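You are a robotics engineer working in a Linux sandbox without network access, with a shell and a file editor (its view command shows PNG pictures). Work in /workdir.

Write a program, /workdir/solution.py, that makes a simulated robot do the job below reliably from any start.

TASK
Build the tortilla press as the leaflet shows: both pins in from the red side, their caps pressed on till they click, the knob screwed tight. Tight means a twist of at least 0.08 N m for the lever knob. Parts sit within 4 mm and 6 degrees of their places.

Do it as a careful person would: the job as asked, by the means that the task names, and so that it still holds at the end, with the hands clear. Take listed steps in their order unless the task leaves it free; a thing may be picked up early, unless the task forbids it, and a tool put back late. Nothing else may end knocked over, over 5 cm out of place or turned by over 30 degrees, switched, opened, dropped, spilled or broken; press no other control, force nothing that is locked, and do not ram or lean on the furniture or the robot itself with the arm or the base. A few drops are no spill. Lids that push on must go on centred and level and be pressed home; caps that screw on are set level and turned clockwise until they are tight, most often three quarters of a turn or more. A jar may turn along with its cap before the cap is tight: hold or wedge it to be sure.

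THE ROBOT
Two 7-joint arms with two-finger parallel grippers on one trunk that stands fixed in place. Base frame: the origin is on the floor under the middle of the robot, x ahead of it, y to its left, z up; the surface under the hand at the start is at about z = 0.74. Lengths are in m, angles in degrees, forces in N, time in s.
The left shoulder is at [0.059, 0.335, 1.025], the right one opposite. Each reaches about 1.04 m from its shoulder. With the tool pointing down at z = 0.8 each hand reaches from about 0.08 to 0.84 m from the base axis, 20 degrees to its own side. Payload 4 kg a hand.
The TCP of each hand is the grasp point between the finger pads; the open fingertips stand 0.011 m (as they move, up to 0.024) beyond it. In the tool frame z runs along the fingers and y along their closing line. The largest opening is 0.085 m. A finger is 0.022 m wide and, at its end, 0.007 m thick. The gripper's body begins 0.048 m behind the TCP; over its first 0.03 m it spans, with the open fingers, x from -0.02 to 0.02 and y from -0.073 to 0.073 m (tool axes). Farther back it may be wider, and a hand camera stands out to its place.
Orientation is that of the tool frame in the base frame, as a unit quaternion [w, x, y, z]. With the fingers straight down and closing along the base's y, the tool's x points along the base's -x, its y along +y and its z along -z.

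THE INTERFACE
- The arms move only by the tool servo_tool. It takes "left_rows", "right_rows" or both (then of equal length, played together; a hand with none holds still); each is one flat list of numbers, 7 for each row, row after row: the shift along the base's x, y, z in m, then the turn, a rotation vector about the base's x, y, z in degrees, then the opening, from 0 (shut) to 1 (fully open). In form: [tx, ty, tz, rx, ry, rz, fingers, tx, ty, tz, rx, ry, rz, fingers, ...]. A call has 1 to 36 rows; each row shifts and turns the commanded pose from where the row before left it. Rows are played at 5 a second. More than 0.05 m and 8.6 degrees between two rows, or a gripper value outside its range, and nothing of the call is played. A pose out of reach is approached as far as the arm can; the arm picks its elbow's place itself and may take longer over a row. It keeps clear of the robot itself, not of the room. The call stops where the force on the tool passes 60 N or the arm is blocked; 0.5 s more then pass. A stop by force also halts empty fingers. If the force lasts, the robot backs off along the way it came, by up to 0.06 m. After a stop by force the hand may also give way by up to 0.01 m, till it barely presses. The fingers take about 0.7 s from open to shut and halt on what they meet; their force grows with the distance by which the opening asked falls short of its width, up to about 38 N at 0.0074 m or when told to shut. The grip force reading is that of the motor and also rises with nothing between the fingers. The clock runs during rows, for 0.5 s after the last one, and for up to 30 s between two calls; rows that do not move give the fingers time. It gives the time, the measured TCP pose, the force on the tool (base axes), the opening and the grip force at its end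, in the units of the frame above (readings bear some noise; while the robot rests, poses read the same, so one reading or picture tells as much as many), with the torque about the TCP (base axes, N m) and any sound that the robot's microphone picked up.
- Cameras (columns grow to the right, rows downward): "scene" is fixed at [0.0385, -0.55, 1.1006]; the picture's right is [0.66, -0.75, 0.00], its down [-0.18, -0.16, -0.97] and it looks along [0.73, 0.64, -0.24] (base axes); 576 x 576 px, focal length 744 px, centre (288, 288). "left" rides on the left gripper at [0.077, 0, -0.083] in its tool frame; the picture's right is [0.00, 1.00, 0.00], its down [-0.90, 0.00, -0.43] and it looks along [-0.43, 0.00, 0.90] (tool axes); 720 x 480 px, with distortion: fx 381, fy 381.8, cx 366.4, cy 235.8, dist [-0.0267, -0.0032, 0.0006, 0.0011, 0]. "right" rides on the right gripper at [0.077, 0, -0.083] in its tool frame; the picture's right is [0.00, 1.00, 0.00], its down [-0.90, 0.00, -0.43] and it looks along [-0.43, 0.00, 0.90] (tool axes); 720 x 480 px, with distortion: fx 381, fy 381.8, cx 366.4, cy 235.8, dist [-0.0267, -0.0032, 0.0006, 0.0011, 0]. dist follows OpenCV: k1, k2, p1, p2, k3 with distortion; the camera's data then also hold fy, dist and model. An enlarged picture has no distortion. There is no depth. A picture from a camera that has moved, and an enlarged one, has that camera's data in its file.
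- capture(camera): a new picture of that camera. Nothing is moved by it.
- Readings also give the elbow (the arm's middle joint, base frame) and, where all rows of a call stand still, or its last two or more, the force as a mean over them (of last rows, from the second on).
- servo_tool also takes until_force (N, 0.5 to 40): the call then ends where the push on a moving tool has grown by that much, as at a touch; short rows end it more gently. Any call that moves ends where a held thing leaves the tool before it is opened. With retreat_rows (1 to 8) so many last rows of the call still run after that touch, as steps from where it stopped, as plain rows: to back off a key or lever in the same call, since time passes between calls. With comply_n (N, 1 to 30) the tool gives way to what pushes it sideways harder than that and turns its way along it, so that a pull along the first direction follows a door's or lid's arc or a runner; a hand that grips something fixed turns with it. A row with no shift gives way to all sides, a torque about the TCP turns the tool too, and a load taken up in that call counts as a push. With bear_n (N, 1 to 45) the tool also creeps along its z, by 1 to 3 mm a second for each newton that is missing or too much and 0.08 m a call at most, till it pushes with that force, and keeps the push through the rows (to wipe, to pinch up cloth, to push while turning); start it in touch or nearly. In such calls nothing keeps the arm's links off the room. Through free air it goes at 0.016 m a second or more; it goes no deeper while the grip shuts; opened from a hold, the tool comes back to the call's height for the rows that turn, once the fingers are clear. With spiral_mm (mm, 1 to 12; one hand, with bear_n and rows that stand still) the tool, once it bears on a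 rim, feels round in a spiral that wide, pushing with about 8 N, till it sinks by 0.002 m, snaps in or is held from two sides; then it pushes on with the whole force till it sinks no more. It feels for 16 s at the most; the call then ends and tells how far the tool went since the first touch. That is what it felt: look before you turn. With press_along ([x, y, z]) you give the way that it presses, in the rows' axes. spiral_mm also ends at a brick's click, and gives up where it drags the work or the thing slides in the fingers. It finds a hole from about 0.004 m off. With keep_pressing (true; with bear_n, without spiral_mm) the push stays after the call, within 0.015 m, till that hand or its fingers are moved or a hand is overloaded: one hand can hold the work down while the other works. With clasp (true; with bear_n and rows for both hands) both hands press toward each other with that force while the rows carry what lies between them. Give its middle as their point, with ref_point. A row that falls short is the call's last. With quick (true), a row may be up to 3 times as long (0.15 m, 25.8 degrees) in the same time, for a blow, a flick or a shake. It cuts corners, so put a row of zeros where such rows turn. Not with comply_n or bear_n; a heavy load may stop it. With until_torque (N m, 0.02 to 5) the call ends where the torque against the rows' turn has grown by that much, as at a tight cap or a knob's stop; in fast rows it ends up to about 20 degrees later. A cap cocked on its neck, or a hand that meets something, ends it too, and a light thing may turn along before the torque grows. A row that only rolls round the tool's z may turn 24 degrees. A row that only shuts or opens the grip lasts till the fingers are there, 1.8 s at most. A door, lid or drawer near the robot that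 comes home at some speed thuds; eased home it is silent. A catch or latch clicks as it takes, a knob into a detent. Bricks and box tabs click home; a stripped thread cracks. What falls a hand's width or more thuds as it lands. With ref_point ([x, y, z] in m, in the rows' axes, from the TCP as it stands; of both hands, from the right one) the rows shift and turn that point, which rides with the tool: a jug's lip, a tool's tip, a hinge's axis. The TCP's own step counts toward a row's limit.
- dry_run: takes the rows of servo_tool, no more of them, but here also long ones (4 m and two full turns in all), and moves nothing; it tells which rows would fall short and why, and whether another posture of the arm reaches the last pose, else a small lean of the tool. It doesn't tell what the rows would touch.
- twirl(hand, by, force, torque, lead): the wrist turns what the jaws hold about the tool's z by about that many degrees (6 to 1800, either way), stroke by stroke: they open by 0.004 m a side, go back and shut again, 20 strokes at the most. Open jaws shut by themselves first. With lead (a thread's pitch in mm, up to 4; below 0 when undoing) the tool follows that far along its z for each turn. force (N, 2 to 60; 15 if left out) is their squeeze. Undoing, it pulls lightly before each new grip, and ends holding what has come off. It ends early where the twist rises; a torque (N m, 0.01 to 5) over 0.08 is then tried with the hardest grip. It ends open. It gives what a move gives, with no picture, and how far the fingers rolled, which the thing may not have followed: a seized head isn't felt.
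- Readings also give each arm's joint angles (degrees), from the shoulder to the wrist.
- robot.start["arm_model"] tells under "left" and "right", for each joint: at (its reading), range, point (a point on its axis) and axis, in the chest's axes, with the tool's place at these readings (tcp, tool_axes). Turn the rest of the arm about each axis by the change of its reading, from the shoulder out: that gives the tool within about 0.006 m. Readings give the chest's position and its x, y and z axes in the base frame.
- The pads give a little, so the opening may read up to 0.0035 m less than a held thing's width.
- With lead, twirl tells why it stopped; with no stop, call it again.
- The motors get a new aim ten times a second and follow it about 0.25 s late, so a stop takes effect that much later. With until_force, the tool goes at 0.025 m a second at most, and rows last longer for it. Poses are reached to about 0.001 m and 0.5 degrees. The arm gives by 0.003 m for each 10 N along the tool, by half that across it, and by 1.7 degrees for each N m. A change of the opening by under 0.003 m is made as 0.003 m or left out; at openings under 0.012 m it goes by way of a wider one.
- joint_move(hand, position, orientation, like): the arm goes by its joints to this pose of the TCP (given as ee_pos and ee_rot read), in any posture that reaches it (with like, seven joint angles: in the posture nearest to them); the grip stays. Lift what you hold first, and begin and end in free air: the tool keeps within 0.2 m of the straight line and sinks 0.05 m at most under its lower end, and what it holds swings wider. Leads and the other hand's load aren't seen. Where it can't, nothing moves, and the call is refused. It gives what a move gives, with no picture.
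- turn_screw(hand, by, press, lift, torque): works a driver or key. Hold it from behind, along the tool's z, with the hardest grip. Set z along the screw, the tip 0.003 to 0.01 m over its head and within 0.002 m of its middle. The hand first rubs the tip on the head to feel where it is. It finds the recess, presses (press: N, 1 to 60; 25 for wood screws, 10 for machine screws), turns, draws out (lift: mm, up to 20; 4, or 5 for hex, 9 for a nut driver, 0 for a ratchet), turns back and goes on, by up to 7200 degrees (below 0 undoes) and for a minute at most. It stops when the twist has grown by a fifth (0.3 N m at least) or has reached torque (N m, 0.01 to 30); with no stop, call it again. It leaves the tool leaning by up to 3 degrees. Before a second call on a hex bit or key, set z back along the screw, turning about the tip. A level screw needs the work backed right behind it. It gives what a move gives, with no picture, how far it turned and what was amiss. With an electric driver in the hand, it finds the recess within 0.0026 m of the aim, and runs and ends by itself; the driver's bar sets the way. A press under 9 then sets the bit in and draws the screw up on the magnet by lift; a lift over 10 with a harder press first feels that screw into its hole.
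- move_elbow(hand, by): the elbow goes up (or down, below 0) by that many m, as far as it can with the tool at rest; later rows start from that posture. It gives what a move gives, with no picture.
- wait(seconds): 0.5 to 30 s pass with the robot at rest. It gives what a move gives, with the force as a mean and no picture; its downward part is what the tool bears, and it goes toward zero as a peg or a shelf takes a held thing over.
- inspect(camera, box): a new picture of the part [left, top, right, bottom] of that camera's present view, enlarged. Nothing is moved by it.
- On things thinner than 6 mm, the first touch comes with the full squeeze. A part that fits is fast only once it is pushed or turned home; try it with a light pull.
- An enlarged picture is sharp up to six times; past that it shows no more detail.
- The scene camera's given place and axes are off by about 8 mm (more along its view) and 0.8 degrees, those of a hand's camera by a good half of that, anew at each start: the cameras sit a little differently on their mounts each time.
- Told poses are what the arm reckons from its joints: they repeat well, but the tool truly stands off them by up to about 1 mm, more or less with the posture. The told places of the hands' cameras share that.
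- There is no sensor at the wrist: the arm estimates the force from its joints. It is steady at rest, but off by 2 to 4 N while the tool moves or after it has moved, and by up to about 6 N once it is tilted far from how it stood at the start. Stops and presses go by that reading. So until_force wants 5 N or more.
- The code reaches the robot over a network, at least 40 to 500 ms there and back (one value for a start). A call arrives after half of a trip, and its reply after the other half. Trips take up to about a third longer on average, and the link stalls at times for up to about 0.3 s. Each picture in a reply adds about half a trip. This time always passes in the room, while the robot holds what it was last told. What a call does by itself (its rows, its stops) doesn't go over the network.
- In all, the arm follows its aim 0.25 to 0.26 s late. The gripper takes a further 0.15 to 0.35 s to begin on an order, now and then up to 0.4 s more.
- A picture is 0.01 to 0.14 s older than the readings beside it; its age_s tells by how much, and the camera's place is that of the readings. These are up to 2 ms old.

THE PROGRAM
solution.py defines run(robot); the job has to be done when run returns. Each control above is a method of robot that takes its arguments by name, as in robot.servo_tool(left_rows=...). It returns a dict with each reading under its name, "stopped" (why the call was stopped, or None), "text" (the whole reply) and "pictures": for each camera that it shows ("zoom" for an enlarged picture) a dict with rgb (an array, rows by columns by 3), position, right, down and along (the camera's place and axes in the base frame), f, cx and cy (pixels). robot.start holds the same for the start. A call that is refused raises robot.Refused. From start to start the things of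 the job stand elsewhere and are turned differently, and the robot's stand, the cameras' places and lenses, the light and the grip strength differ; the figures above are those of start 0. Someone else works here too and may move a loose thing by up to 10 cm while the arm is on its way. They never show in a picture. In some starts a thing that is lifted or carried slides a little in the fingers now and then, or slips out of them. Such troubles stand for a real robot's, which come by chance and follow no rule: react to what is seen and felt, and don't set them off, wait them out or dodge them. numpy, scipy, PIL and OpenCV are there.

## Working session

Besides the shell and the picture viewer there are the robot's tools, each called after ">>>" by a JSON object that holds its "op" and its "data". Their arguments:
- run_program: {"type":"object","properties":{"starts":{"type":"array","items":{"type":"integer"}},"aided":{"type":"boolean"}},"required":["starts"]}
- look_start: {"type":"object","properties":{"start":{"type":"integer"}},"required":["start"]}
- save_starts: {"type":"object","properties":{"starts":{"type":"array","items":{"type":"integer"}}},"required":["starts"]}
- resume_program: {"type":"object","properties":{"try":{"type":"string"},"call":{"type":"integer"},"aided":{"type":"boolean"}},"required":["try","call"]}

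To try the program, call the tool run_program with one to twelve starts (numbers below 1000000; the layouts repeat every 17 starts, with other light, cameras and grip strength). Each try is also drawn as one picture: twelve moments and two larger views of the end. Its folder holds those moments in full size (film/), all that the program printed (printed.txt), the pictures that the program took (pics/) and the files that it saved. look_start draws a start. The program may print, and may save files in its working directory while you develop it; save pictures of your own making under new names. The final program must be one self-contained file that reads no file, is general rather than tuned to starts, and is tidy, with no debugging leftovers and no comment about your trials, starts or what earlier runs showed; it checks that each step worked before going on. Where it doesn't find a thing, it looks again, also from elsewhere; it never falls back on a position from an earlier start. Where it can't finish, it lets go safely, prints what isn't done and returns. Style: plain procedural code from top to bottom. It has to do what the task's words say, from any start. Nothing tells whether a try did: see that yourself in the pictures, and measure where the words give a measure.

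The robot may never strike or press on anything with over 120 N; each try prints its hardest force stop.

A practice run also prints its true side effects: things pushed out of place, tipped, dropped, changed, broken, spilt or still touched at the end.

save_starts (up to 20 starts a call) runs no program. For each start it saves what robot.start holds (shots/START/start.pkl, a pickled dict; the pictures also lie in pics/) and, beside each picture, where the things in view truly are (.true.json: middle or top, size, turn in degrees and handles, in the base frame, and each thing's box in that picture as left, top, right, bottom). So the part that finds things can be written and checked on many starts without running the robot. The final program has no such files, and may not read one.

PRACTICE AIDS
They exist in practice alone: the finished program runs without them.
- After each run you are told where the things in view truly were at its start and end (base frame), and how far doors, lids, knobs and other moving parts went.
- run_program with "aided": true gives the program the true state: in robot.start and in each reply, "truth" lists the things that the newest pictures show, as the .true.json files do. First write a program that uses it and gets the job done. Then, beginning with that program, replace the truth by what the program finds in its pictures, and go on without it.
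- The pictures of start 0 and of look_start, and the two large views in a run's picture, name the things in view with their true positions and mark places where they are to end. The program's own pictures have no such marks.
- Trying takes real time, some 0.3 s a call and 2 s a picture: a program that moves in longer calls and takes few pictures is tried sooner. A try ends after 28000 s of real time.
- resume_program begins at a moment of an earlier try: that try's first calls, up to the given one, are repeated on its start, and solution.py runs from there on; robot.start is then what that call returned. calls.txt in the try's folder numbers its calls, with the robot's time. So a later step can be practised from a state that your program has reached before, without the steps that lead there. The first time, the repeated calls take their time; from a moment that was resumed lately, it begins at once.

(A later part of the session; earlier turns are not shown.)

```bash
cd /workdir && cat src/2_vision.py src/3_motion.py
```

```text
# ---------------------------------------------------------------- seeing

def prepare(picture, hand):
    """A picture made ready for matching: undistorted, as gradients and paint, with its camera."""
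    rgb = np.asarray(picture['rgb'])
    lens = np.array([[picture['f'], 0, picture['cx'] - 0.5],
                     [0, picture.get('fy', picture['f']), picture['cy'] - 0.5], [0, 0, 1]])
    enlarged = picture.get('dist') is None
    if not enlarged:
        maps = cv2.initUndistortRectifyMap(lens, np.array(picture['dist'], float), None, lens,
                                           rgb.shape[1::-1], cv2.CV_32FC1)
        rgb = cv2.remap(rgb, *maps, cv2.INTER_CUBIC, borderMode=cv2.BORDER_REPLICATE)
    smooth = cv2.GaussianBlur(rgb.astype(np.float32), (0, 0), 1.2 if enlarged else 0.8)
    red, green, blue = cv2.split(np.log(smooth + 0.15 * np.median(smooth) + 3))
    light, warmth, yellowness = (red + green + blue) / 3, red - green, green - blue
    channels = cv2.merge([light, 1.5 * warmth, 0.8 * yellowness])
    surround = cv2.morphologyEx(light, cv2.MORPH_CLOSE, np.ones((61, 61) if enlarged else (35, 35), np.uint8))
    paint = np.dstack([(warmth - 0.5 * yellowness - 0.35) / 0.2, (-0.05 - warmth) / 0.2,
                       (yellowness - abs(warmth) - 0.33) / 0.2, (surround - light - 0.2) / 0.25])
    told = shift(*np.array(picture['position']) * 1000)
    told[:3, :3] = Rotation.from_matrix(np.array([picture[k] for k in ('right', 'down', 'along')]).T).as_matrix()
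    dx, dy = (cv2.Sobel(channels, cv2.CV_32F, i, 1 - i, scale=1 / 8) for i in (1, 0))
    return {'hand': hand, 'told': told, 'lens': lens, 'slopes': (dx, dy), 'paint': np.clip(paint, 0, 1),
            'size': rgb.shape[1::-1], 'grain': 0.008 + 1.2 * float(np.median(norm(dx[::4, ::4], axis=2))),
            'hands': {h: (tool(h), hand_shape(round(width(h)))) for h in HANDS}, 'jitter': np.eye(4), 'maps': {}}


def camera(shot):
    return shot['told'] @ mounts[shot['hand']] @ shot['jitter']


def project(shot, points):
    """Pixels and depths of points."""
    local = apply(inv(camera(shot)), points)
    depth = np.maximum(local[..., 2], 1e-3)
    return local[..., :2] / depth[..., None] * shot['lens'].diagonal()[:2] + shot['lens'][:2, 2], depth


def inside(shot, pixels, margin=4):
    return np.all((pixels > margin) & (pixels < np.array(shot['size']) - 1 - margin), axis=-1)


def solids_of(pose, form, grow):
    """The planes of a shape's solids in the room, pushed outwards by grow."""
    back = inv(pose)
    return [planes @ back - (0, 0, 0, grow) for planes in form['planes']]


def screens(shot, poses):
    """All that may hide something in this picture: these parts and both hands."""
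    solids = [solid for name, pose in poses.items() for solid in solids_of(pose, SHAPES[kind(name)], -0.35)]
    for hand, (pose, form) in shot['hands'].items():
        own = solids_of(pose, form, 0.8)
        solids += own[:-1] if hand == shot['hand'] else own
    return solids


def hidden(points, eye, solids):
    planes = np.vstack(solids)
    starts = np.cumsum([0] + [len(solid) for solid in solids[:-1]])
    at_point = points @ planes[:, :3].T + planes[:, 3]
    change = planes[:, :3] @ eye + planes[:, 3] - at_point
    crossing = -at_point / np.where(change == 0, 1e-9, change)
    enter = np.maximum.reduceat(np.where(change < 0, crossing, 0), starts, axis=1)
    leave = np.minimum.reduceat(np.where(change >= 0, crossing, 1), starts, axis=1)
    return (np.minimum(leave, 1) > np.maximum(enter, 0)).any(axis=1)


def outline(profile, eye):
    """The outline of a turned piece, seen from a point of its own frame."""
    rows, fronts = [], []
    around = ring((0, 0, 0), 1, count=28)
    distance, bearing = np.hypot(eye[0], eye[1]), np.arctan2(eye[1], eye[0])
    for (z0, r0), (z1, r1) in zip(profile, profile[1:]):
        level = r0 + (r1 - r0) / (z1 - z0) * (eye[2] - z0)
        fronts.append(around[:, :2] @ eye[:2] > level)
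        if abs(level) < distance and z1 - z0 > 4:
            for angle in bearing + np.arccos(level / distance) * np.array([-1, 1]):
                c, s = np.cos(angle), np.sin(angle)
                rows.append(line((r0 * c, r0 * s, z0), (r1 * c, r1 * s, z1)))
    for (z, radius), below, above in zip(profile[1:], fronts, fronts[1:]):
        rows.append(ring((0, 0, z), radius, count=28)[below != above])
    return np.vstack(rows + [np.zeros((0, 6))])


def samples(shot, name, pose, solids):
    """What shows of a part: edge points, their directions, spots of paint and their colours."""
    form, eye = SHAPES[kind(name)], camera(shot)[:3, 3]
    edges = np.vstack([form['edges']] + [outline(profile, apply(inv(pose), eye)) for profile in form['profiles']])
    points, spots = apply(pose, edges[:, :3]), apply(pose, form['spots'])
    shows = ~hidden(np.vstack([points, spots]), eye, solids)
    on_edge, on_spot = shows[:len(points)], shows[len(points):]
    return points[on_edge], edges[on_edge, 3:] @ pose[:3, :3].T, spots[on_spot], form['colours'][on_spot]


def normals(shot, points, directions):
    along = project(shot, points + 0.1 * directions)[0] - project(shot, points)[0]
    along /= norm(along, axis=1, keepdims=True) + 1e-12
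    return np.c_[-along[:, 1], along[:, 0]]


def edges_near(shot, pixels, across, reach):
    """The three strongest edges within reach of each pixel, across its line: offsets and strengths."""
    steps = np.linspace(-1, 1, 41) * reach[:, None]
    along = np.c_[across[:, 1], -across[:, 0]]
    slope = 0
    for aside in (-2, -1, 0, 1, 2):
        at = (pixels[:, None] + steps[..., None] * across[:, None] + aside * along[:, None]).astype(np.float32)
        for i in (0, 1):
            slope = slope + cv2.remap(shot['slopes'][i], at, None, cv2.INTER_LINEAR) * across[:, i, None, None] / 5
    strength = norm(slope, axis=2) / shot['grain']
    before, middle, after = strength[:, :-2], strength[:, 1:-1], strength[:, 2:]
    peaks = np.where((middle > before) & (middle >= after) & (middle > 1), middle, 0)
    peaks[peaks < 0.3 * peaks.max(axis=1, keepdims=True)] = 0
    offsets = steps[:, 1:-1] + (after - before) / (2 * (2 * middle - before - after) + 1e-9) * reach[:, None] / 20
    best = np.argsort(-peaks, axis=1)[:, :3]
    return np.take_along_axis(offsets, best, 1), np.take_along_axis(peaks, best, 1)


def agreement(shots, names):
    """The share of these parts' edges and paint that the pictures bear out."""
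    edge_hits, paint_hits = [np.zeros(0)], [np.zeros(0)]
    for shot in shots:
        solids = screens(shot, {name: where(name) for name in parts})
        for name in names:
            points, directions, spots, colours = samples(shot, name, where(name), solids)
            pixels, depth = project(shot, points)
            seen = inside(shot, pixels)
            if seen.any():
                near = 0.7 + 0.45 * shot['lens'][0, 0] / depth[seen]
                offsets, strengths = edges_near(shot, pixels[seen], normals(shot, points, directions)[seen], near + 1.5)
                edge_hits.append(((abs(offsets) < near[:, None]) & (strengths > 0)).any(axis=1))
            pixels = project(shot, spots)[0]
            seen = inside(shot, pixels) & (colours != DARK)
            column, row = pixels[seen].round().astype(int).T
            paint_hits.append(shot['paint'][row, column, colours[seen]])
    edge_hits, paint_hits = np.concatenate(edge_hits), np.concatenate(paint_hits)
    if len(edge_hits) < 12:
        return 0.0
    share = (edge_hits.sum() + 4) / (len(edge_hits) + 8)
    return float(share * (min(1, paint_hits.mean() / 0.5) if len(paint_hits) > 4 else 1))


def effect(frame, points, pull):
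    """How a small shift and turn of a frame moves riding points along pull."""
    force = pull @ frame[:3, :3]
    return np.c_[force, np.radians(np.cross(apply(inv(frame), points), force))]


def twist(values):
    return shift(*values[:3]) @ turn(*values[3:])


def fit(shots, free, reaches=(2.5, 1.5, 1.0, 0.7), calibrate=False):
    """Move the free parts until their edges lie on those in the pictures.

    free maps a part to how far it may be off: three shifts and three turns in its own axes.  The
    first picture's camera stands where it is told; the others may be off by the arms' error.
    """
    spreads = {('part', name): spread for name, spread in free.items()}
    for i, shot in enumerate(shots):
        if calibrate:
            spreads['mount', shot['hand']] = [5, 5, 5, 0.6, 0.6, 0.6]
        if calibrate or shot['hand'] != shots[0]['hand']:
            spreads['shot', i] = np.array([0.6, 0.6, 0.6, 0.1, 0.1, 0.1]) * (1 if calibrate else 2)
    keys = list(spreads)
    stiffness = 1 / np.concatenate([spreads[key] for key in keys]).astype(float) ** 2
    moved = np.concatenate([difference(np.eye(4), shots[which]['jitter']) if what == 'shot' else np.zeros(6)
                            for what, which in keys])
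    names = sorted({member for name in free for member in family(name)})
    for reach in reaches:
        rows, offsets, strengths, scales = [], [], [], []
        for i, shot in enumerate(shots):
            solids, eye = screens(shot, {name: where(name) for name in parts}), camera(shot)
            for name in names:
                points, directions = samples(shot, name, where(name), solids)[:2]
                seen = inside(shot, project(shot, points)[0])
                if not seen.any():
                    continue
                points, across = points[seen], normals(shot, points[seen], directions[seen])
                pixels, depth = project(shot, points)
                per_mm = shot['lens'][0, 0] / depth
                offset, strength = edges_near(shot, pixels, across, reach * per_mm + 1.5)
                slant = -(across * (pixels - shot['lens'][:2, 2])).sum(axis=1) / shot['lens'][0, 0]
                pull = np.c_[across, slant] @ eye[:3, :3].T
                row = np.zeros((len(points), len(moved)))
                for k, (what, which) in enumerate(keys):
                    if what == 'part' and name in family(which):
                        row[:, 6 * k:6 * k + 6] = effect(where(which), points, pull)
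                    elif (what, which) in (('shot', i), ('mount', shot['hand'])):
                        row[:, 6 * k:6 * k + 6] = -effect(eye, points, pull)
                rows.append(row)
                offsets.append(offset / per_mm[:, None])
                strengths.append(strength)
                scales.append(0.15 + 0.4 / per_mm)
        if not rows:
            return
        rows, offsets, strengths, scales = map(np.concatenate, (rows, offsets, strengths, scales))
        step = np.zeros(len(moved))
        for softness in np.linspace(0.7, 0.2, 8) * reach:
            miss = (offsets - (rows @ step)[:, None]) / np.maximum(softness, scales)[:, None]
            weights = np.minimum(strengths / 3, 1) / (1 + miss ** 2) ** 2
            choice = weights.argmax(axis=1)[:, None]
            weight = np.take_along_axis(weights, choice, 1)[:, 0] / (2 * scales) ** 2
            wanted = np.take_along_axis(offsets, choice, 1)[:, 0]
            step = np.linalg.solve(rows.T @ (rows * weight[:, None]) + np.diag(stiffness),
                                   rows.T @ (weight * wanted) - stiffness * moved)
        moved += step
        for (what, which), values in zip(keys, step.reshape(-1, 6)):
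            if what == 'part':
                move_to(which, where(which) @ twist(values))
            elif what == 'shot':
                shots[which]['jitter'] = shots[which]['jitter'] @ twist(values)
            else:
                mounts[which] = mounts[which] @ twist(values)


def edge_maps(shot, blur):
    """For eight directions, how strong an edge lies within blur pixels, against the clutter round it."""
    if blur not in shot['maps']:
        dx, dy = shot['slopes']
        whole = np.sqrt((dx ** 2 + dy ** 2).sum(axis=2))
        maps = []
        for angle in np.arange(8) * np.pi / 8:
            c, s = np.float32([np.cos(angle), np.sin(angle)])
            slope = norm(dx * c + dy * s, axis=2)
            beside = np.maximum(*(np.roll(slope, (round(k * s), round(k * c)), (0, 1)) for k in (-2, 2)))
            edge = np.clip(slope / shot['grain'] - 0.8, 0, 1.5) / 1.5 * (slope > 0.92 * whole) * (slope > 1.1 * beside)
            edge = cv2.GaussianBlur(cv2.dilate(edge, np.ones((blur, blur), np.uint8)), (0, 0), blur / 3)
            maps.append(edge - 0.5 * cv2.blur(edge, (25, 25)))
        shot['maps'][blur] = np.dstack(maps)
    return shot['maps'][blur]


def open_view(shot):
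    """Which pixels the hands leave free."""
    mask = np.zeros(shot['size'][::-1], np.uint8)
    mask[3:-3, 3:-3] = 1
    for pose, form in shot['hands'].values():
        for corners in form['corners']:
            pixels, depth = project(shot, apply(pose, corners))
            if depth.min() > 10:
                cv2.fillConvexPoly(mask, cv2.convexHull(pixels.astype(np.int32)), 0)
    return mask


def sweep(shot, table, mask, points, layers, slides):
    """For each slide of the points, the sum of a table's values under them and how many of them show."""
    matrix = shot['lens'] @ inv(camera(shot))[:3]
    at, by = np.float32(points @ matrix[:, :3].T + matrix[:, 3]), np.float32(slides @ matrix[:, :3].T)
    depth = np.maximum(by[:, 2:] + at[:, 2], 1)
    column, row = (np.clip((by[:, i, None] + at[:, i]) / depth + 0.5, 0, shot['size'][i] - 1).astype(np.int32) for i in (0, 1))
    seen = mask[row, column]
    return (table[row, column, layers] * seen).sum(axis=1), seen.sum(axis=1)


def relief(without):
    """The height of all that stands on the table, in cells of 2 mm with every rim drawn in a little."""
    heights = np.zeros((700, 700), np.float32)
    for name in parts:
        if name != without and parts[name][0] not in HANDS:
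            for corners in SHAPES[kind(name)]['corners']:
                points = apply(where(name), corners)
                cells = cv2.convexHull(((points[:, :2] + (0, 700)) / 2).astype(np.int32))
                heights = np.maximum(heights, cv2.fillConvexPoly(np.zeros_like(heights), cells, points[:, 2].max()))
    return cv2.erode(np.maximum(heights, BOARD - 8), np.ones((5, 5), np.uint8))


def landed(name, pose, slides, heights):
    """The slides of a part, each raised or lowered until the part touches the relief."""
    hull = hull_of(name)
    points = apply(pose, np.vstack([hull, SHAPES[kind(name)]['edges'][::4, :3]]))
    column, row = np.clip((points[:, None, :2] + slides[:, :2] + (0, 700)) / 2, 0, 699).astype(int).T
    return np.c_[slides[:, :2], (heights[row, column] - points[:, 2]).max(axis=1)]


def search(shots, name, poses, reach, step, axes=((1, 0, 0), (0, 1, 0)), keep=6, heights=None):
    """Slide a part from each of these poses along the axes or over a relief; the poses that match best."""
    ticks = np.arange(-np.ceil(reach / step), np.ceil(reach / step) + 1) * step
    slides = np.stack(np.meshgrid(*[ticks] * len(axes)), -1).reshape(-1, len(axes)) @ np.array(axes, float)
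    relative = {member: inv(where(name)) @ where(member) for member in family(name)}
    near = reach < 20
    others = {other: where(other) for other in parts if other not in relative and near}
    masks = [open_view({**shot, 'hands': {}} if near else shot) for shot in shots]
    covers = [screens(shot if near else {**shot, 'hands': {}}, others) for shot in shots]
    found = []
    for pose in poses:
        if heights is not None:
            slides = landed(name, pose, slides, heights)
        members = {member: pose @ offset for member, offset in relative.items()}
        sums, counts = np.zeros((2, len(slides))), np.zeros((2, len(slides)))
        for shot, mask, cover in zip(shots, masks, covers):
            solids = cover + screens({**shot, 'hands': {}}, members)
            pieces = [samples(shot, member, members[member], solids) for member in members]
            points, directions, spots, colours = (np.concatenate(piece) for piece in zip(*pieces))
            across = normals(shot, points, directions)
            bins = np.round(np.arctan2(across[:, 1], across[:, 0]) / np.pi * 8).astype(int) % 8
            blur = int(np.clip(step * shot['lens'][0, 0] / project(shot, pose[:3, 3])[1] / 2, 1, 5)) * 2 + 1
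            for k, (table, at, layers) in enumerate(((edge_maps(shot, blur), points, bins), (shot['paint'], spots, colours))):
                total, seen = sweep(shot, table, mask, at, layers, slides)
                sums[k] += total
                counts[k] += seen + 0.3 * (len(at) - seen)
        scores = sums[0] / (counts[0] + 10) + 0.5 * sums[1] / (counts[1] + 10)
        found += [(scores[i], shift(*slides[i]) @ pose) for i in np.argsort(-scores)[:12]]
    best = []
    for _, pose in sorted(found, key=lambda entry: -entry[0]):
        if len(best) == keep:
            break
        if all(apart(name, pose, other) > 2.5 * step for other in best):
            best.append(pose)
    return best


def tiled(poses, reach_x, reach_y):
    """Copies of the poses, 120 apart, that a search with a reach of 60 joins up."""
    xs, ys = (np.arange(-round(reach / 120), round(reach / 120) + 1) * 120 for reach in (reach_x, reach_y))
    return [shift(x, y) @ pose for pose in poses for x in xs for y in ys]


def apart(name, pose, other):
    """How far a part's ends lie apart between two poses, leaving out turns that do not show."""
    corners = hull_of(name)
    if SHAPES[kind(name)]['profiles']:
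        corners, turns = np.array([(0, 0, corners[:, 2].min()), (0, 0, corners[:, 2].max())]), [turn()]
    else:
        turns = spins(name)
    return min(norm(apply(pose @ spin, corners) - apply(other, corners), axis=1).max() for spin in turns)


def with_riders(name, spread):
    """A part's leeway together with the play of all that rides on it."""
    return {name: spread, **{rider: PLAY[kind(rider)] for rider in family(name)[1:]}}


def settle(shots, name, poses, spread, favour=0.03):
    """Fit a part from each of these poses and leave it at the best, favouring the first; its agreement."""
    before, results = dict(parts), []
    for pose in poses:
        parts.update(before)
        move_to(name, pose)
        for shot in shots:
            shot['jitter'] = np.eye(4)
        fit(shots, with_riders(name, spread))
        results.append((agreement(shots, family(name)), dict(parts), [shot['jitter'] for shot in shots]))
    score, best, jitters = max(results, key=lambda result: result[0] + favour * (result is results[0]))
    parts.update(best)
    for shot, jitter in zip(shots, jitters):
        shot['jitter'] = jitter
    return score



# ---------------------------------------------------------------- moving

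def aim(tilt, azimuth=0.0, roll=0.0):
    """The tool with its camera on the upper side, tilted from straight down towards the azimuth."""
    return turn(z=azimuth) @ turn(x=roll) @ turn(y=-tilt) @ turn(x=180)


def raised(pose, by):
    return shift(z=by) @ pose


def other_hand(hand):
    return HANDS[1 - HANDS.index(hand)]


def load(hand):
    """The part that this hand holds, or None."""
    return next((name for name in parts if parts[name][0] == hand), None)


def force(hand):
    return np.array(readings[hand + '_contact_force'], float)


def heed(reply):
    """Take in a reply's readings, and notice a part that has left the fingers."""
    readings.update({key: value for key, value in reply.items() if key != 'pictures'})
    for hand in HANDS:
        name = load(hand)
        if name and openings[hand] == 0 and width(hand) < 2.5:
            put(name, where(name))
            raise Moved(f'the {name} slipped out of the {hand} hand')
    return reply


def asked(hand):
    """The pose that the arm is following: the one last asked, as far as the readings bear it out."""
    lag = difference(aims.get(hand, tool(hand)), tool(hand))
    return tool(hand) if norm(lag) > 2 else stepped(tool(hand), -0.75 * lag)


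def play(robot, steps, rest=0, **options):
    """Play each hand's steps (shift and turn), then so many rows at rest; the last call's reply."""
    count = max(len(rows) for rows in steps.values()) + rest
    for first in range(0, count, 36):
        for hand, rows in steps.items():
            rows = (list(rows) + [np.zeros(6)] * count)[first:min(first + 36, count)]
            aims[hand] = reduce(stepped, rows, asked(hand))
            options[hand + '_rows'] = [float(value) for row in rows
                                       for value in (*row[:3] / 1000, *row[3:], openings[hand] / 85)]
        reply = heed(robot.servo_tool(**options))
        if reply['stopped']:
            aims.clear()
            break
    return reply


def steps_along(hand, route, stride=40.0):
    """Steps from where the hand is through these poses, with a halt at each corner."""
    steps = []
    for start, goal in zip([asked(hand)] + route, route):
        leg = difference(start, goal)
        count = int(np.ceil(max(norm(leg[:3]) / stride, norm(leg[3:]) / 8)))
        if count:
            steps += [leg / count] * count + [np.zeros(6)]
    return steps[:-1] or [np.zeros(6)]


def go(robot, hand, goal, stride=40.0, rest=0, **options):
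    return play(robot, {hand: steps_along(hand, [goal], stride)}, rest, **options)


def miss(hand, goal):
    """How far the hand is from a pose, with a degree counting as a millimetre."""
    return norm(difference(tool(hand), goal))


def open_to(robot, hand, opening):
    openings[hand] = min(opening, 85)
    play(robot, {hand: [np.zeros(6)]})


def stretch(hand, poses):
    """How far the wrist is from the shoulder; the arm is straight at 735."""
    return norm(poses[..., :3, 3] - 310 * poses[..., :3, 2] - SHOULDERS[hand], axis=-1)


def bodies(members):
    """Shapes at poses, as one table of planes and one of corners, with where each solid starts in them."""
    planes = [solid for pose, form in members for solid in solids_of(pose, form, 0)]
    corners = [apply(pose, solid) for pose, form in members for solid in form['corners']]
    return [(np.vstack(group), np.cumsum([0] + [len(solid) for solid in group[:-1]])) for group in (planes, corners)]


def gap(one, other):
    """The least distance between two sets of bodies, or a little less; below zero where they overlap."""
    tables = []
    for ((planes, plane_starts), _), (_, (corners, corner_starts)) in ((one, other), (other, one)):
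        heights = np.minimum.reduceat(planes[:, :3] @ corners.T + planes[:, 3:], corner_starts, axis=1)
        tables.append(np.maximum.reduceat(heights, plane_starts, axis=0))
    return np.maximum(tables[0], tables[1].T).min()


def hand_bodies(hand, pose, opening=None):
    """The hand at a pose, with what it holds."""
    name = load(hand)
    held = [(pose @ parts[name][1], SHAPES[kind(name)])] if name else []
    return bodies([(pose, hand_shape(round(width(hand) if opening is None else opening)))] + held)


def standing(but=None):
    """The bodies of all that stands on the table; but gives parts another pose, or None to leave them out."""
    poses = {name: where(name) for name in parts if parts[name][0] not in HANDS} | (but or {})
    return bodies([(pose, SHAPES[kind(name)]) for name, pose in poses.items() if pose is not None])


def between(start, goal):
    leg = difference(start, goal)
    shares = np.linspace(0, 1, int(max(norm(leg[:3]) / 12, norm(leg[3:]) / 4)) + 2)
    return [stepped(start, leg * share) for share in shares]


def swing(robot, hand, pose):
    """Go to a pose in free air by the joints, ending with the elbow up and the wrist unwound."""
    x, y, z, w = Rotation.from_matrix(pose[:3, :3]).as_quat().tolist()
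    try:
        return heed(robot.joint_move(hand=hand, position=(pose[:3, 3] / 1000).tolist(), orientation=[w, x, y, z], like=EASY))
    except robot.Refused:
        return go(robot, hand, pose)


def travel(robot, hand, goal, unwind=False):
    """Go to a pose over whatever stands between; the other hand makes way where it must."""
    start, other, things = tool(hand), other_hand(hand), standing()
    unwind = unwind or norm(difference(start, goal)[3:]) > (100 if load(hand) else 12)
    for height in np.arange(max(start[2, 3], goal[2, 3]), 1200, 10):
        route = [raised(start, height - start[2, 3]), raised(goal, height - goal[2, 3]), goal]
        if all(gap(hand_bodies(hand, pose), things) > (60 if unwind else 14) for pose in between(*route[:2])):
            break
    neighbour = hand_bodies(other, tool(other))
    crowded = any(gap(hand_bodies(hand, pose), neighbour) < 15 for pose in between(*route[:2]) + [goal])
    if crowded and not load(other) and goal is not PARKED[hand]:
        park(robot, other)
    if unwind:
        check(go(robot, hand, route[0], stride=45))
        check(swing(robot, hand, route[1]))
        route = [goal]
    check(play(robot, {hand: steps_along(hand, route, 20 if load(hand) else 45)}, rest=1))


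def check(reply):
    if reply['stopped']:
        raise Trouble(f'a hand was stopped on its way ({reply["stopped"]})')


def park(robot, hand):
    if miss(hand, PARKED[hand]) > 20:
        travel(robot, hand, PARKED[hand])


def arrive(robot, hand, goal):
    """Travel to a pose that has to be reached, if need be in another posture and with more room."""
    travel(robot, hand, goal)
    if miss(hand, goal) > 5:
        if not load(other_hand(hand)):
            park(robot, other_hand(hand))
        travel(robot, hand, goal, unwind=True)
    if miss(hand, goal) > 5:
        raise Trouble(f'the {hand} hand cannot reach its place')


EASY = [0, 45, 0, 85, 0, 10, 0]     # joint angles with the elbow up and the wrist in the middle of its range
SIDES = {'left': 1, 'right': -1}
SHOULDERS = {hand: np.array([60, 335 * side, 1025]) for hand, side in SIDES.items()}
EASY_AIMS = {hand: aim(25, -45 * side) for hand, side in SIDES.items()}
PARKED = {hand: shift(420, 500 * side, 1000) @ aim(30) for hand, side in SIDES.items()}


# ---------------------------------------------------------------- looking

def outlook(hand, pose):
    """The camera of a hand whose tool stands at this pose, in the form of a picture's."""
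    return {**cameras[hand], 'told': pose @ cameras[hand]['told']}


def look(robot, hand, points=None):
    """A new picture by this hand's camera, enlarged round the points where that gains something."""
    if points is not None:
        view = outlook(hand, tool(hand))
        size = np.array(view['size'])
        pixels = np.clip(project(view, points)[0], 0, size)
        share = max(0.2, ((np.ptp(pixels, axis=0) + 16) / size).max())
        if share < 0.8:
            corner = np.clip((pixels.min(axis=0) + pixels.max(axis=0) - size * share) / 2, 0, size * (1 - share))
            box = [int(value) for value in (*corner, *(corner + size * share))]
            return prepare(heed(robot.inspect(camera=hand, box=box))['pictures']['zoom'], hand)
    return prepare(heed(robot.capture(camera=hand))['pictures'][hand], hand)


def facing(hand, point, tilt, azimuth, distance):
    """The tool pose from which the camera has a point just above the middle of its picture."""
    pose = aim(tilt, azimuth)
    return placed(pose, point - apply(pose, apply(cameras[hand]['told'], (0, -0.12 * distance, distance))))


def viewpoints(hand, point, azimuths, keep_clear=()):
    """Free tool poses on the hand's own side from which its camera sees a point, the best first."""
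    other, things = other_hand(hand), standing()
    neighbours = [hand_bodies(other, pose, max(width(other), 50)) for pose in (tool(other), *keep_clear)]
    for azimuth in azimuths:
        for distance, tilt in ((250, 74), (290, 74), (330, 74), (290, 60), (350, 60)):
            pose = facing(hand, point, tilt, -SIDES[hand] * azimuth, distance)
            body = hand_bodies(hand, pose, 85)
            if stretch(hand, pose) < 715 and gap(body, things) > 15 and all(gap(body, near) > 25 for near in neighbours):
                yield pose
                break
```

```bash
cd /workdir && cat src/4_finding.py src/5_planning.py
```

```text
# ---------------------------------------------------------------- finding and measuring

SURE = 0.62                             # the agreement from which a part counts as seen
FLAT = [5, 5, 0.4, 0.1, 0.1, 3]         # how far a part that stands on the board may be off
LOOSE = [6, 6, 6, 8, 8, 8]              # and one that has fallen


def leeway(name, normal, off_plane, tilt):
    """How far a part may be off that slides and turns freely only in the plane with this normal."""
    share = (normal @ where(name)[:3, :3]) ** 2
    return np.r_[3 + (off_plane - 3) * share, tilt + (4 - tilt) * share]


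def held_leeway(name):
    return leeway(name, tool(parts[name][0])[:3, 1], 0.6, 0.6)


def corners_of(name, pose=None, margin=0):
    """The corners of a box round a part."""
    points = apply(where(name) if pose is None else pose, hull_of(name))
    return block(*zip(points.min(axis=0) - margin, points.max(axis=0) + margin))


def middle_of(name):
    return corners_of(name).mean(axis=0)


def levelled(name):
    """The pose of the base or the holder, set square on the board."""
    return shift(*where(name)[:2, 3], BOARD + (26 if name == 'base' else 0)) @ turn(z=heading(where(name)))


def turned(pose, angles):
    """A pose turned about the upright through its origin by each of these angles."""
    return [placed(turn(z=angle) @ pose, pose[:3, 3]) for angle in angles]


def wake(robot):
    """Note the cameras, and turn both hands so that their cameras are on the far side."""
    heed(robot.start)
    for hand in HANDS:
        openings[hand], mounts[hand] = 85, np.eye(4)
        shot = prepare(robot.start['pictures'][hand], hand)
        cameras[hand] = {key: shot[key] for key in ('hand', 'lens', 'size', 'jitter')}
        cameras[hand]['told'] = inv(tool(hand)) @ shot['told']
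    play(robot, {hand: steps_along(hand, [shift(480, 300 * side, 1030) @ aim(0, -80 * side)])
                 for hand, side in SIDES.items()})


def overviews(robot):
    """Pairs of pictures of the whole table top, each pair from another place."""
    for x, y, tilt in ((680, 190, 25), (640, 250, 45), (740, 160, 25)):
        play(robot, {hand: steps_along(hand, [facing(hand, (x, 30 + y * side, BOARD), tilt, 0, 340)])
                     for hand, side in SIDES.items()}, rest=1)
        yield [look(robot, hand) for hand in HANDS]


def calibrate(robot, shots):
    """Measure how the cameras sit on the hands, from pictures of the base from several sides."""
    base, shots = levelled('base'), list(shots)
    for hand in HANDS:
        park(robot, other_hand(hand))
        for tilt, azimuth in ((70, 0), (74, 70), (45, 90)):
            travel(robot, hand, facing(hand, base[:3, 3], tilt, -SIDES[hand] * azimuth, 300))
            shots.append(look(robot, hand))
    poses = [shift(z=z) @ pose for pose in turned(base, (-2, -1, 0, 1, 2)) for z in (-9, -4.5, 0, 4.5, 9)]
    spread, good = [6, 6, 6, 0.7, 0.7, 1.5], []
    for shot in shots:
        settle([shot], 'base', search([shot], 'base', poses, 30, 3), spread)
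        if settle([shot], 'base', [where('base')], spread) > 0.72:
            shot['jitter'] = inv(camera(shot)) @ base @ inv(where('base')) @ camera(shot)
            good.append(shot)
    put('base', base)
    if any(sum(shot['hand'] == hand for shot in good) < 3 for hand in HANDS):
        raise Trouble('the base is not seen well enough to check the cameras')
    fit(good, {'base': [8, 8, 0.2, 0.05, 0.05, 2]}, calibrate=True)
    if any(norm(shot['jitter'][:3, 3]) > 1.6 for shot in good):
        raise Trouble('the pictures of the base do not agree')


def survey(robot):
    """Find the base, check the cameras on it, and find the rest of the kit round it."""
    put('base', shift(700, 0, BOARD + 26))
    poses = tiled(turned(where('base'), range(-21, 22, 3)), 120, 240)
    for shots in overviews(robot):
        candidates = search(shots, 'base', poses, 60, 5)
        if any(settle([shot], 'base', candidates, [5, 5, 5, 0.3, 0.3, 3]) > SURE for shot in shots):
            break
    else:
        raise Trouble('the base is not found')
    put('board', levelled('base') @ shift(z=-26))
    calibrate(robot, shots)
    put('board', levelled('base') @ shift(z=-26))
    fresh = overviews(robot)
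    for name in ('holder', 'plate', 'lever', 'knob'):
        put(name, where('board'))
        parts.update({seated: ('holder', seat) for seated, seat in SEATS.items() if name == 'holder'})
        poses = tiled(turned(where('board'), (0,) if name == 'knob' else (-6, -3, 0, 3, 6)), 120, 360)
        while settle(shots, name, search(shots, name, poses, 60, 4, keep=8), FLAT) < SURE:
            shots = next(fresh, None)
            if shots is None:
                raise Trouble(f'the {name} is not found')


def root_of(name):
    """The base or the holder, where a part rides on one of them."""
    return next((root for root in ('base', 'holder') if name in family(root)), None)


def track(shots, root, far=False):
    """Measure where the base or the holder stands now, searching far if asked; whether it is seen."""
    before, last = dict(parts), levelled(root)
    for name in family(root):
        if 'post' in name and apart(name, where(name), place_of(name)) < 2.5:
            put(name, place_of(name), 'base')
    if settle(shots, root, [last], FLAT) > SURE:
        return True
    if settle(shots, root, search(shots, root, turned(last, range(-12, 13, 2)), 40, 3), FLAT) > SURE:
        return True
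    if far and settle(shots, root, search(shots, root, tiled(turned(last, range(-30, 31, 3)), 120, 120), 60, 5), FLAT) > SURE:
        return True
    parts.update(before)
    return False


def still_there(shots, name, place=None):
    """Measure a resting part afresh, near where it was or in the place that it should have; whether it is there."""
    before, root = dict(parts), root_of(name)
    if root and place is None:
        settle(shots, root, [levelled(root)], FLAT)
    candidates = [where(name)] + search(shots, name, turned(where(name), (-4, 0, 4)), 10, 1.5, keep=2)
    if place is None:
        score = settle(shots, name, candidates, leeway(name, UP, 0.4, 0.3))
    else:
        score = settle(shots, name, [place] + candidates, leeway(name, UP, 1.5, 1.5), favour=0.08)
    if score < SURE:
        parts.update(before)
    return score >= SURE


def look_round(robot, point, box=None):
    """Pictures of a place from above and from two sides, enlarged round the box if one is given."""
    near, shots = HANDS[int(point[1] < 0)], []
    for hand, tilt, azimuth in ((near, 30, 0), (near, 60, 70), (other_hand(near), 66, 50), (near, 66, 0), (near, 48, 30)):
        pose = facing(hand, point, tilt, -SIDES[hand] * azimuth, 300)
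        if len(shots) < 3 and stretch(hand, pose) < 715 and gap(hand_bodies(hand, pose, 85), standing()) > 15:
            park(robot, other_hand(hand))
            openings[hand] = 85
            travel(robot, hand, pose)
            shots.append(look(robot, hand, box))
    return shots


def hunt(shots, name, point, reach):
    """Search round a point for a part that may lie, stand or lean in any way; whether it is found."""
    dice, heights, things = np.random.default_rng(0), relief(name), standing(but={name: None})
    step = np.clip(np.degrees(12 / np.ptp(hull_of(name), axis=0).max()), 3, 15)
    rests = [turn(z=yaw) @ rest for rest in RESTS[kind(name)] for yaw in np.arange(0, 360, step)]
    for lean in (0, 12, 25):
        poses = [centred(name, turn(*dice.normal(0, lean, 2)) @ rest, point) for rest in rests]
        candidates = search(shots, name, tiled(poses, reach, reach), 60, 4, keep=10, heights=heights)
        for spread in (1.5 * step, 0.7 * step):
            poses = [centred(name, turn(*dice.normal(0, spread, 3)) @ pose, apply(pose, centre_of(name)))
                     for pose in candidates for _ in range(15)]
            candidates = search(shots, name, candidates + poses, 9, 3, axes=np.eye(3), keep=8)
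            candidates = [pose for pose in candidates if gap(bodies([(pose, SHAPES[kind(name)])]), things) > -6]
        if candidates and settle(shots, name, candidates, LOOSE) > 0.72:
            return True
    return False


def find_again(robot, name):
    """Look for a part that has fallen or been moved: where it was, round about, and all over the table."""
    root, last = root_of(name), placed(np.eye(4), middle_of(name))
    places = [last] + [where('board') @ shift(x, y) for x, y in ((-30, 0), (-30, 260), (-30, -260))]
    for place in places:
        point = np.r_[place[:2, 3], BOARD + 20]
        shots = look_round(robot, point)
        for carrier in ('base', 'holder'):
            track(shots, carrier, far=carrier == root)
        if root and place is last and still_there(shots, name):
            return
        put(name, where(name))
        for reach in (0, 120):
            if shots and hunt(shots, name, point, reach):
                closer = look_round(robot, middle_of(name), corners_of(name, margin=25))
                reverse = centred(name, where(name) @ turn(x=180), apply(where(name), centre_of(name)))
                if settle(closer, name, [where(name), reverse], LOOSE, favour=0) > 0.68:
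                    return
        move_to(name, centred(name, where(name), last[:3, 3]))
    raise Trouble(f'the {name} is not found again')


def measure_held(shots, name):
    """Measure how a part sits in the fingers, where it can only slide and turn between the pads."""
    hand, seat = parts[name]
    pose = tool(hand)
    pads = pose @ shift(z=12)
    poses = [pads @ turn(y=angle) @ inv(pads) @ where(name) for angle in range(-24, 25, 4)]
    candidates = [where(name)] + search(shots, name, poses, 18, 1.5, axes=pose[:3, [0, 2]].T, keep=3)
    if settle(shots, name, candidates, held_leeway(name)) > SURE:
        return True
    parts[name] = (hand, seat)
    return False


# ---------------------------------------------------------------- choosing a grip

# Where a part can be pinched, the usual spot first: the spot, along which of its axes, and the width there.
ACROSS_X, ACROSS_Y, ACROSS_Z = turn(z=-90), turn(), turn(x=90)
POST_SIDES = ((ACROSS_Y, 32), (ACROSS_X, 18))
PINCHES = {
    'short post': [((0, 0, z), *side) for side in POST_SIDES for z in (33, 22)] + [((0, 0, 15.5), ACROSS_Z, 63)],
    'tall post': [((0, 0, z), *side) for side in POST_SIDES for z in (62, 48, 25)],
    'plate': [((0, y, 38), ACROSS_X, 22) for y in (4.5, -20, 30)],
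    'lever': [((0, y, 12), ACROSS_X, 22) for y in (-50, 0, 40)],
    'pin': [((0, 0, z), ACROSS_Y, size) for z, size in ((-13.7, 20), (-7, 20), (20, 7), (45, 7))],
    'cap': [((0, 0, z), ACROSS_Y, 20) for z in (18.2, 12, 5)] + [((4, 0, 9), ACROSS_Z, 18)],
    'knob': [((0, 0, 24), ACROSS_Y, 31), ((3, 0, 18), ACROSS_Z, 36)],
}
# The usual grip: the hand, its tilt and how far the fingertips pass the spot; last, by how much
# the tilt may differ in a grip that is to set the part.
USUAL = {
    'short post': ('right', 38, 12, 100), 'tall post': ('right', 25, 12, 100),
    'plate': ('left', 12, 12, 45), 'lever': ('left', 25, 4, 45),
    'pin': ('right', 115, 5, 35), 'cap': ('right', 110, 2, 20), 'knob': ('left', 0, 17, 0),
}
# The way that a part comes from, in the base's axes; how far out it first meets the press, and where it first halts.
WAYS = {
    'short post': (UP, 16, 36), 'tall post': (UP, 16, 36), 'plate': (UP, 27, 87), 'lever': (UP, 28, 48),
    'pin': (-AHEAD, 75, 95), 'cap': (AHEAD, 14, 28), 'knob': (UP, 12, 32),
}
# Flat tops on which a part can be set down to take it another way.
SHELVES = [('base', (-25, 0, 0)), ('board', (-120, 20, 0)), ('board', (-25, 240, 0)), ('board', (-120, 212, 0))]
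SLACK = 12      # by how much the fingers open round a part


@lru_cache(maxsize=None)
def grips(name):
    """The ways to hold a part, the usual one first."""
    usual_hand, usual_tilt, usual_depth, lean = USUAL[kind(name)]
    pinches = PINCHES[kind(name)]
    ways = [(usual_hand, 0, usual_tilt, usual_depth)]
    ways += product(HANDS, range(len(pinches)), range(-165, 181, 15), (12, 6, 1))
    found = []
    for hand, index, tilt, depth in ways:
        spot, across, size = pinches[index]
        sets = abs(tilt - usual_tilt) <= lean and across is not ACROSS_Z
        found.append({'hand': hand, 'size': size, 'sets': sets, 'cost': index - depth / 3,
                      'pose': shift(*spot) @ across @ aim(tilt) @ shift(z=depth - fingertip(size))})
    return found


def drawn_back(pose, by):
    """A tool pose drawn back upwards, in the plane of the pads."""
    way = UP - pose[:3, 1] * pose[2, 1]
    return shift(*by * way / norm(way)) @ pose


def way_out(name, by):
    return shift(*where('base')[:3, :3] @ WAYS[kind(name)][0] * by)


def angle_between(poses, other):
    return np.degrees(np.arccos(np.clip(((poses[..., :3, :3] * other[:3, :3]).sum(axis=(-1, -2)) - 1) / 2, -1, 1)))


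def awkwardness(hand, poses):
    """How ill these tool poses suit an arm; infinite for those that are not to be used."""
    cost = angle_between(poses, EASY_AIMS[hand]) / 30 + 15 * abs(poses[:, 2, 1]) + 4 * poses[:, 2, 2]
    cost += np.maximum(stretch(hand, poses) - 690, 0) / 10
    usable = (poses[:, 2, 2] < -0.45) & (abs(poses[:, 2, 1]) < 0.62) & (stretch(hand, poses) < 728)
    return np.where(usable, cost, np.inf)


def holds(name, pose, choices, setting=False):
    """For each grip that has room and reach with a part in this pose: its cost and the tool's pose on the part."""
    far = {other: None for other in parts if other != 'board' and norm(middle_of(other) - pose[:3, 3]) > 260}
    things, turns, found = standing(but={**far, name: pose}), np.array(spins(name)), {}
    for index, grip in enumerate(choices):
        costs = awkwardness(grip['hand'], pose @ turns @ grip['pose'])
        for best in np.argsort(costs)[:6]:
            if costs[best] == np.inf or (setting and not grip['sets']):
                break
            there = pose @ turns[best] @ grip['pose']
            before = way_out(name, WAYS[kind(name)][2]) @ there if setting else drawn_back(there, 30)
            form, least = hand_shape(grip['size'] + SLACK), -1 if setting else 0.8
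            room = gap(bodies([(there, form)]), things)
            if room > least and stretch(grip['hand'], before) < 734 and gap(bodies([(before, form)]), things) > least:
                found[index] = (costs[best] + max(0, 5 - room), turns[best] @ grip['pose'], there)
                break
    return found


def squared(name, pose):
    """A turned piece's pose spun until its y lies level; any other part's pose as it is."""
    if not SHAPES[kind(name)]['profiles']:
        return pose
    reference = (AHEAD if abs(pose[2, 2]) > 0.95 else -UP) @ pose[:3, :3]
    return pose @ turn(z=np.degrees(np.arctan2(reference[1], reference[0])))


def stopovers(name):
    """Free poses in which a part can rest on the way, each with its cost."""
    things = standing(but={name: None})
    for (rank, (top, spot)), (shakiness, rest) in product(enumerate(SHELVES), enumerate(RESTS[kind(name)])):
        point = apply(where(top), spot)
        for yaw in range(0, 360, 45):
            pose = centred(name, turn(z=yaw) @ rest, point)
            pose = raised(pose, point[2] - apply(pose, hull_of(name))[:, 2].min())
            if gap(bodies([(raised(pose, 7), SHAPES[kind(name)])]), things) > 6:
                yield rank + 5 * shakiness, pose


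def link(choices, one, other):
    """The best grip that serves in two poses: its cost and its number."""
    return min(((choices[index]['cost'] + one[index][0] + other[index][0] + angle_between(one[index][2], other[index][2]) / 30,
                 index) for index in one if index in other), default=(np.inf, None))


def plan(name, failed):
    """The next move that gets a part to its place.

    It is a grip, with the tool's pose on the part at the start and at the end, and the pose in which
    the part is to rest on the way (None if it goes straight in).  Grips that have failed are left out.
    """
    for choices in (grips(name)[:1], grips(name)):
        here = holds(name, where(name), choices)
        here = {index: hold for index, hold in here.items()
                if all(norm(difference(hold[2], pose)) > 12 for pose in failed)}
        targets = [(0, None, holds(name, place_of(name), choices, setting=True))]
        if link(choices, here, targets[0][2])[1] is not None:
            break
    else:
        resting = [(cost, pose, holds(name, pose, choices)) for cost, pose in stopovers(name) if here]
        for _ in range(3):
            targets = [(cost + min((rest + link(choices, held, then)[0] for rest, _, then in targets), default=np.inf), pose, held)
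                       for cost, pose, held in resting]
            targets = [target for target in targets if target[0] < np.inf]
            if any(link(choices, here, held)[1] is not None for _, _, held in targets):
                break
        else:
            raise Trouble(f'no grip is found for the {name}')
    _, stopover, there = min(targets, key=lambda target: target[0] + link(choices, here, target[2])[0])
    index = link(choices, here, there)[1]
    return {**choices[index], 'start': here[index][1], 'end': there[index][1], 'stopover': stopover}
```

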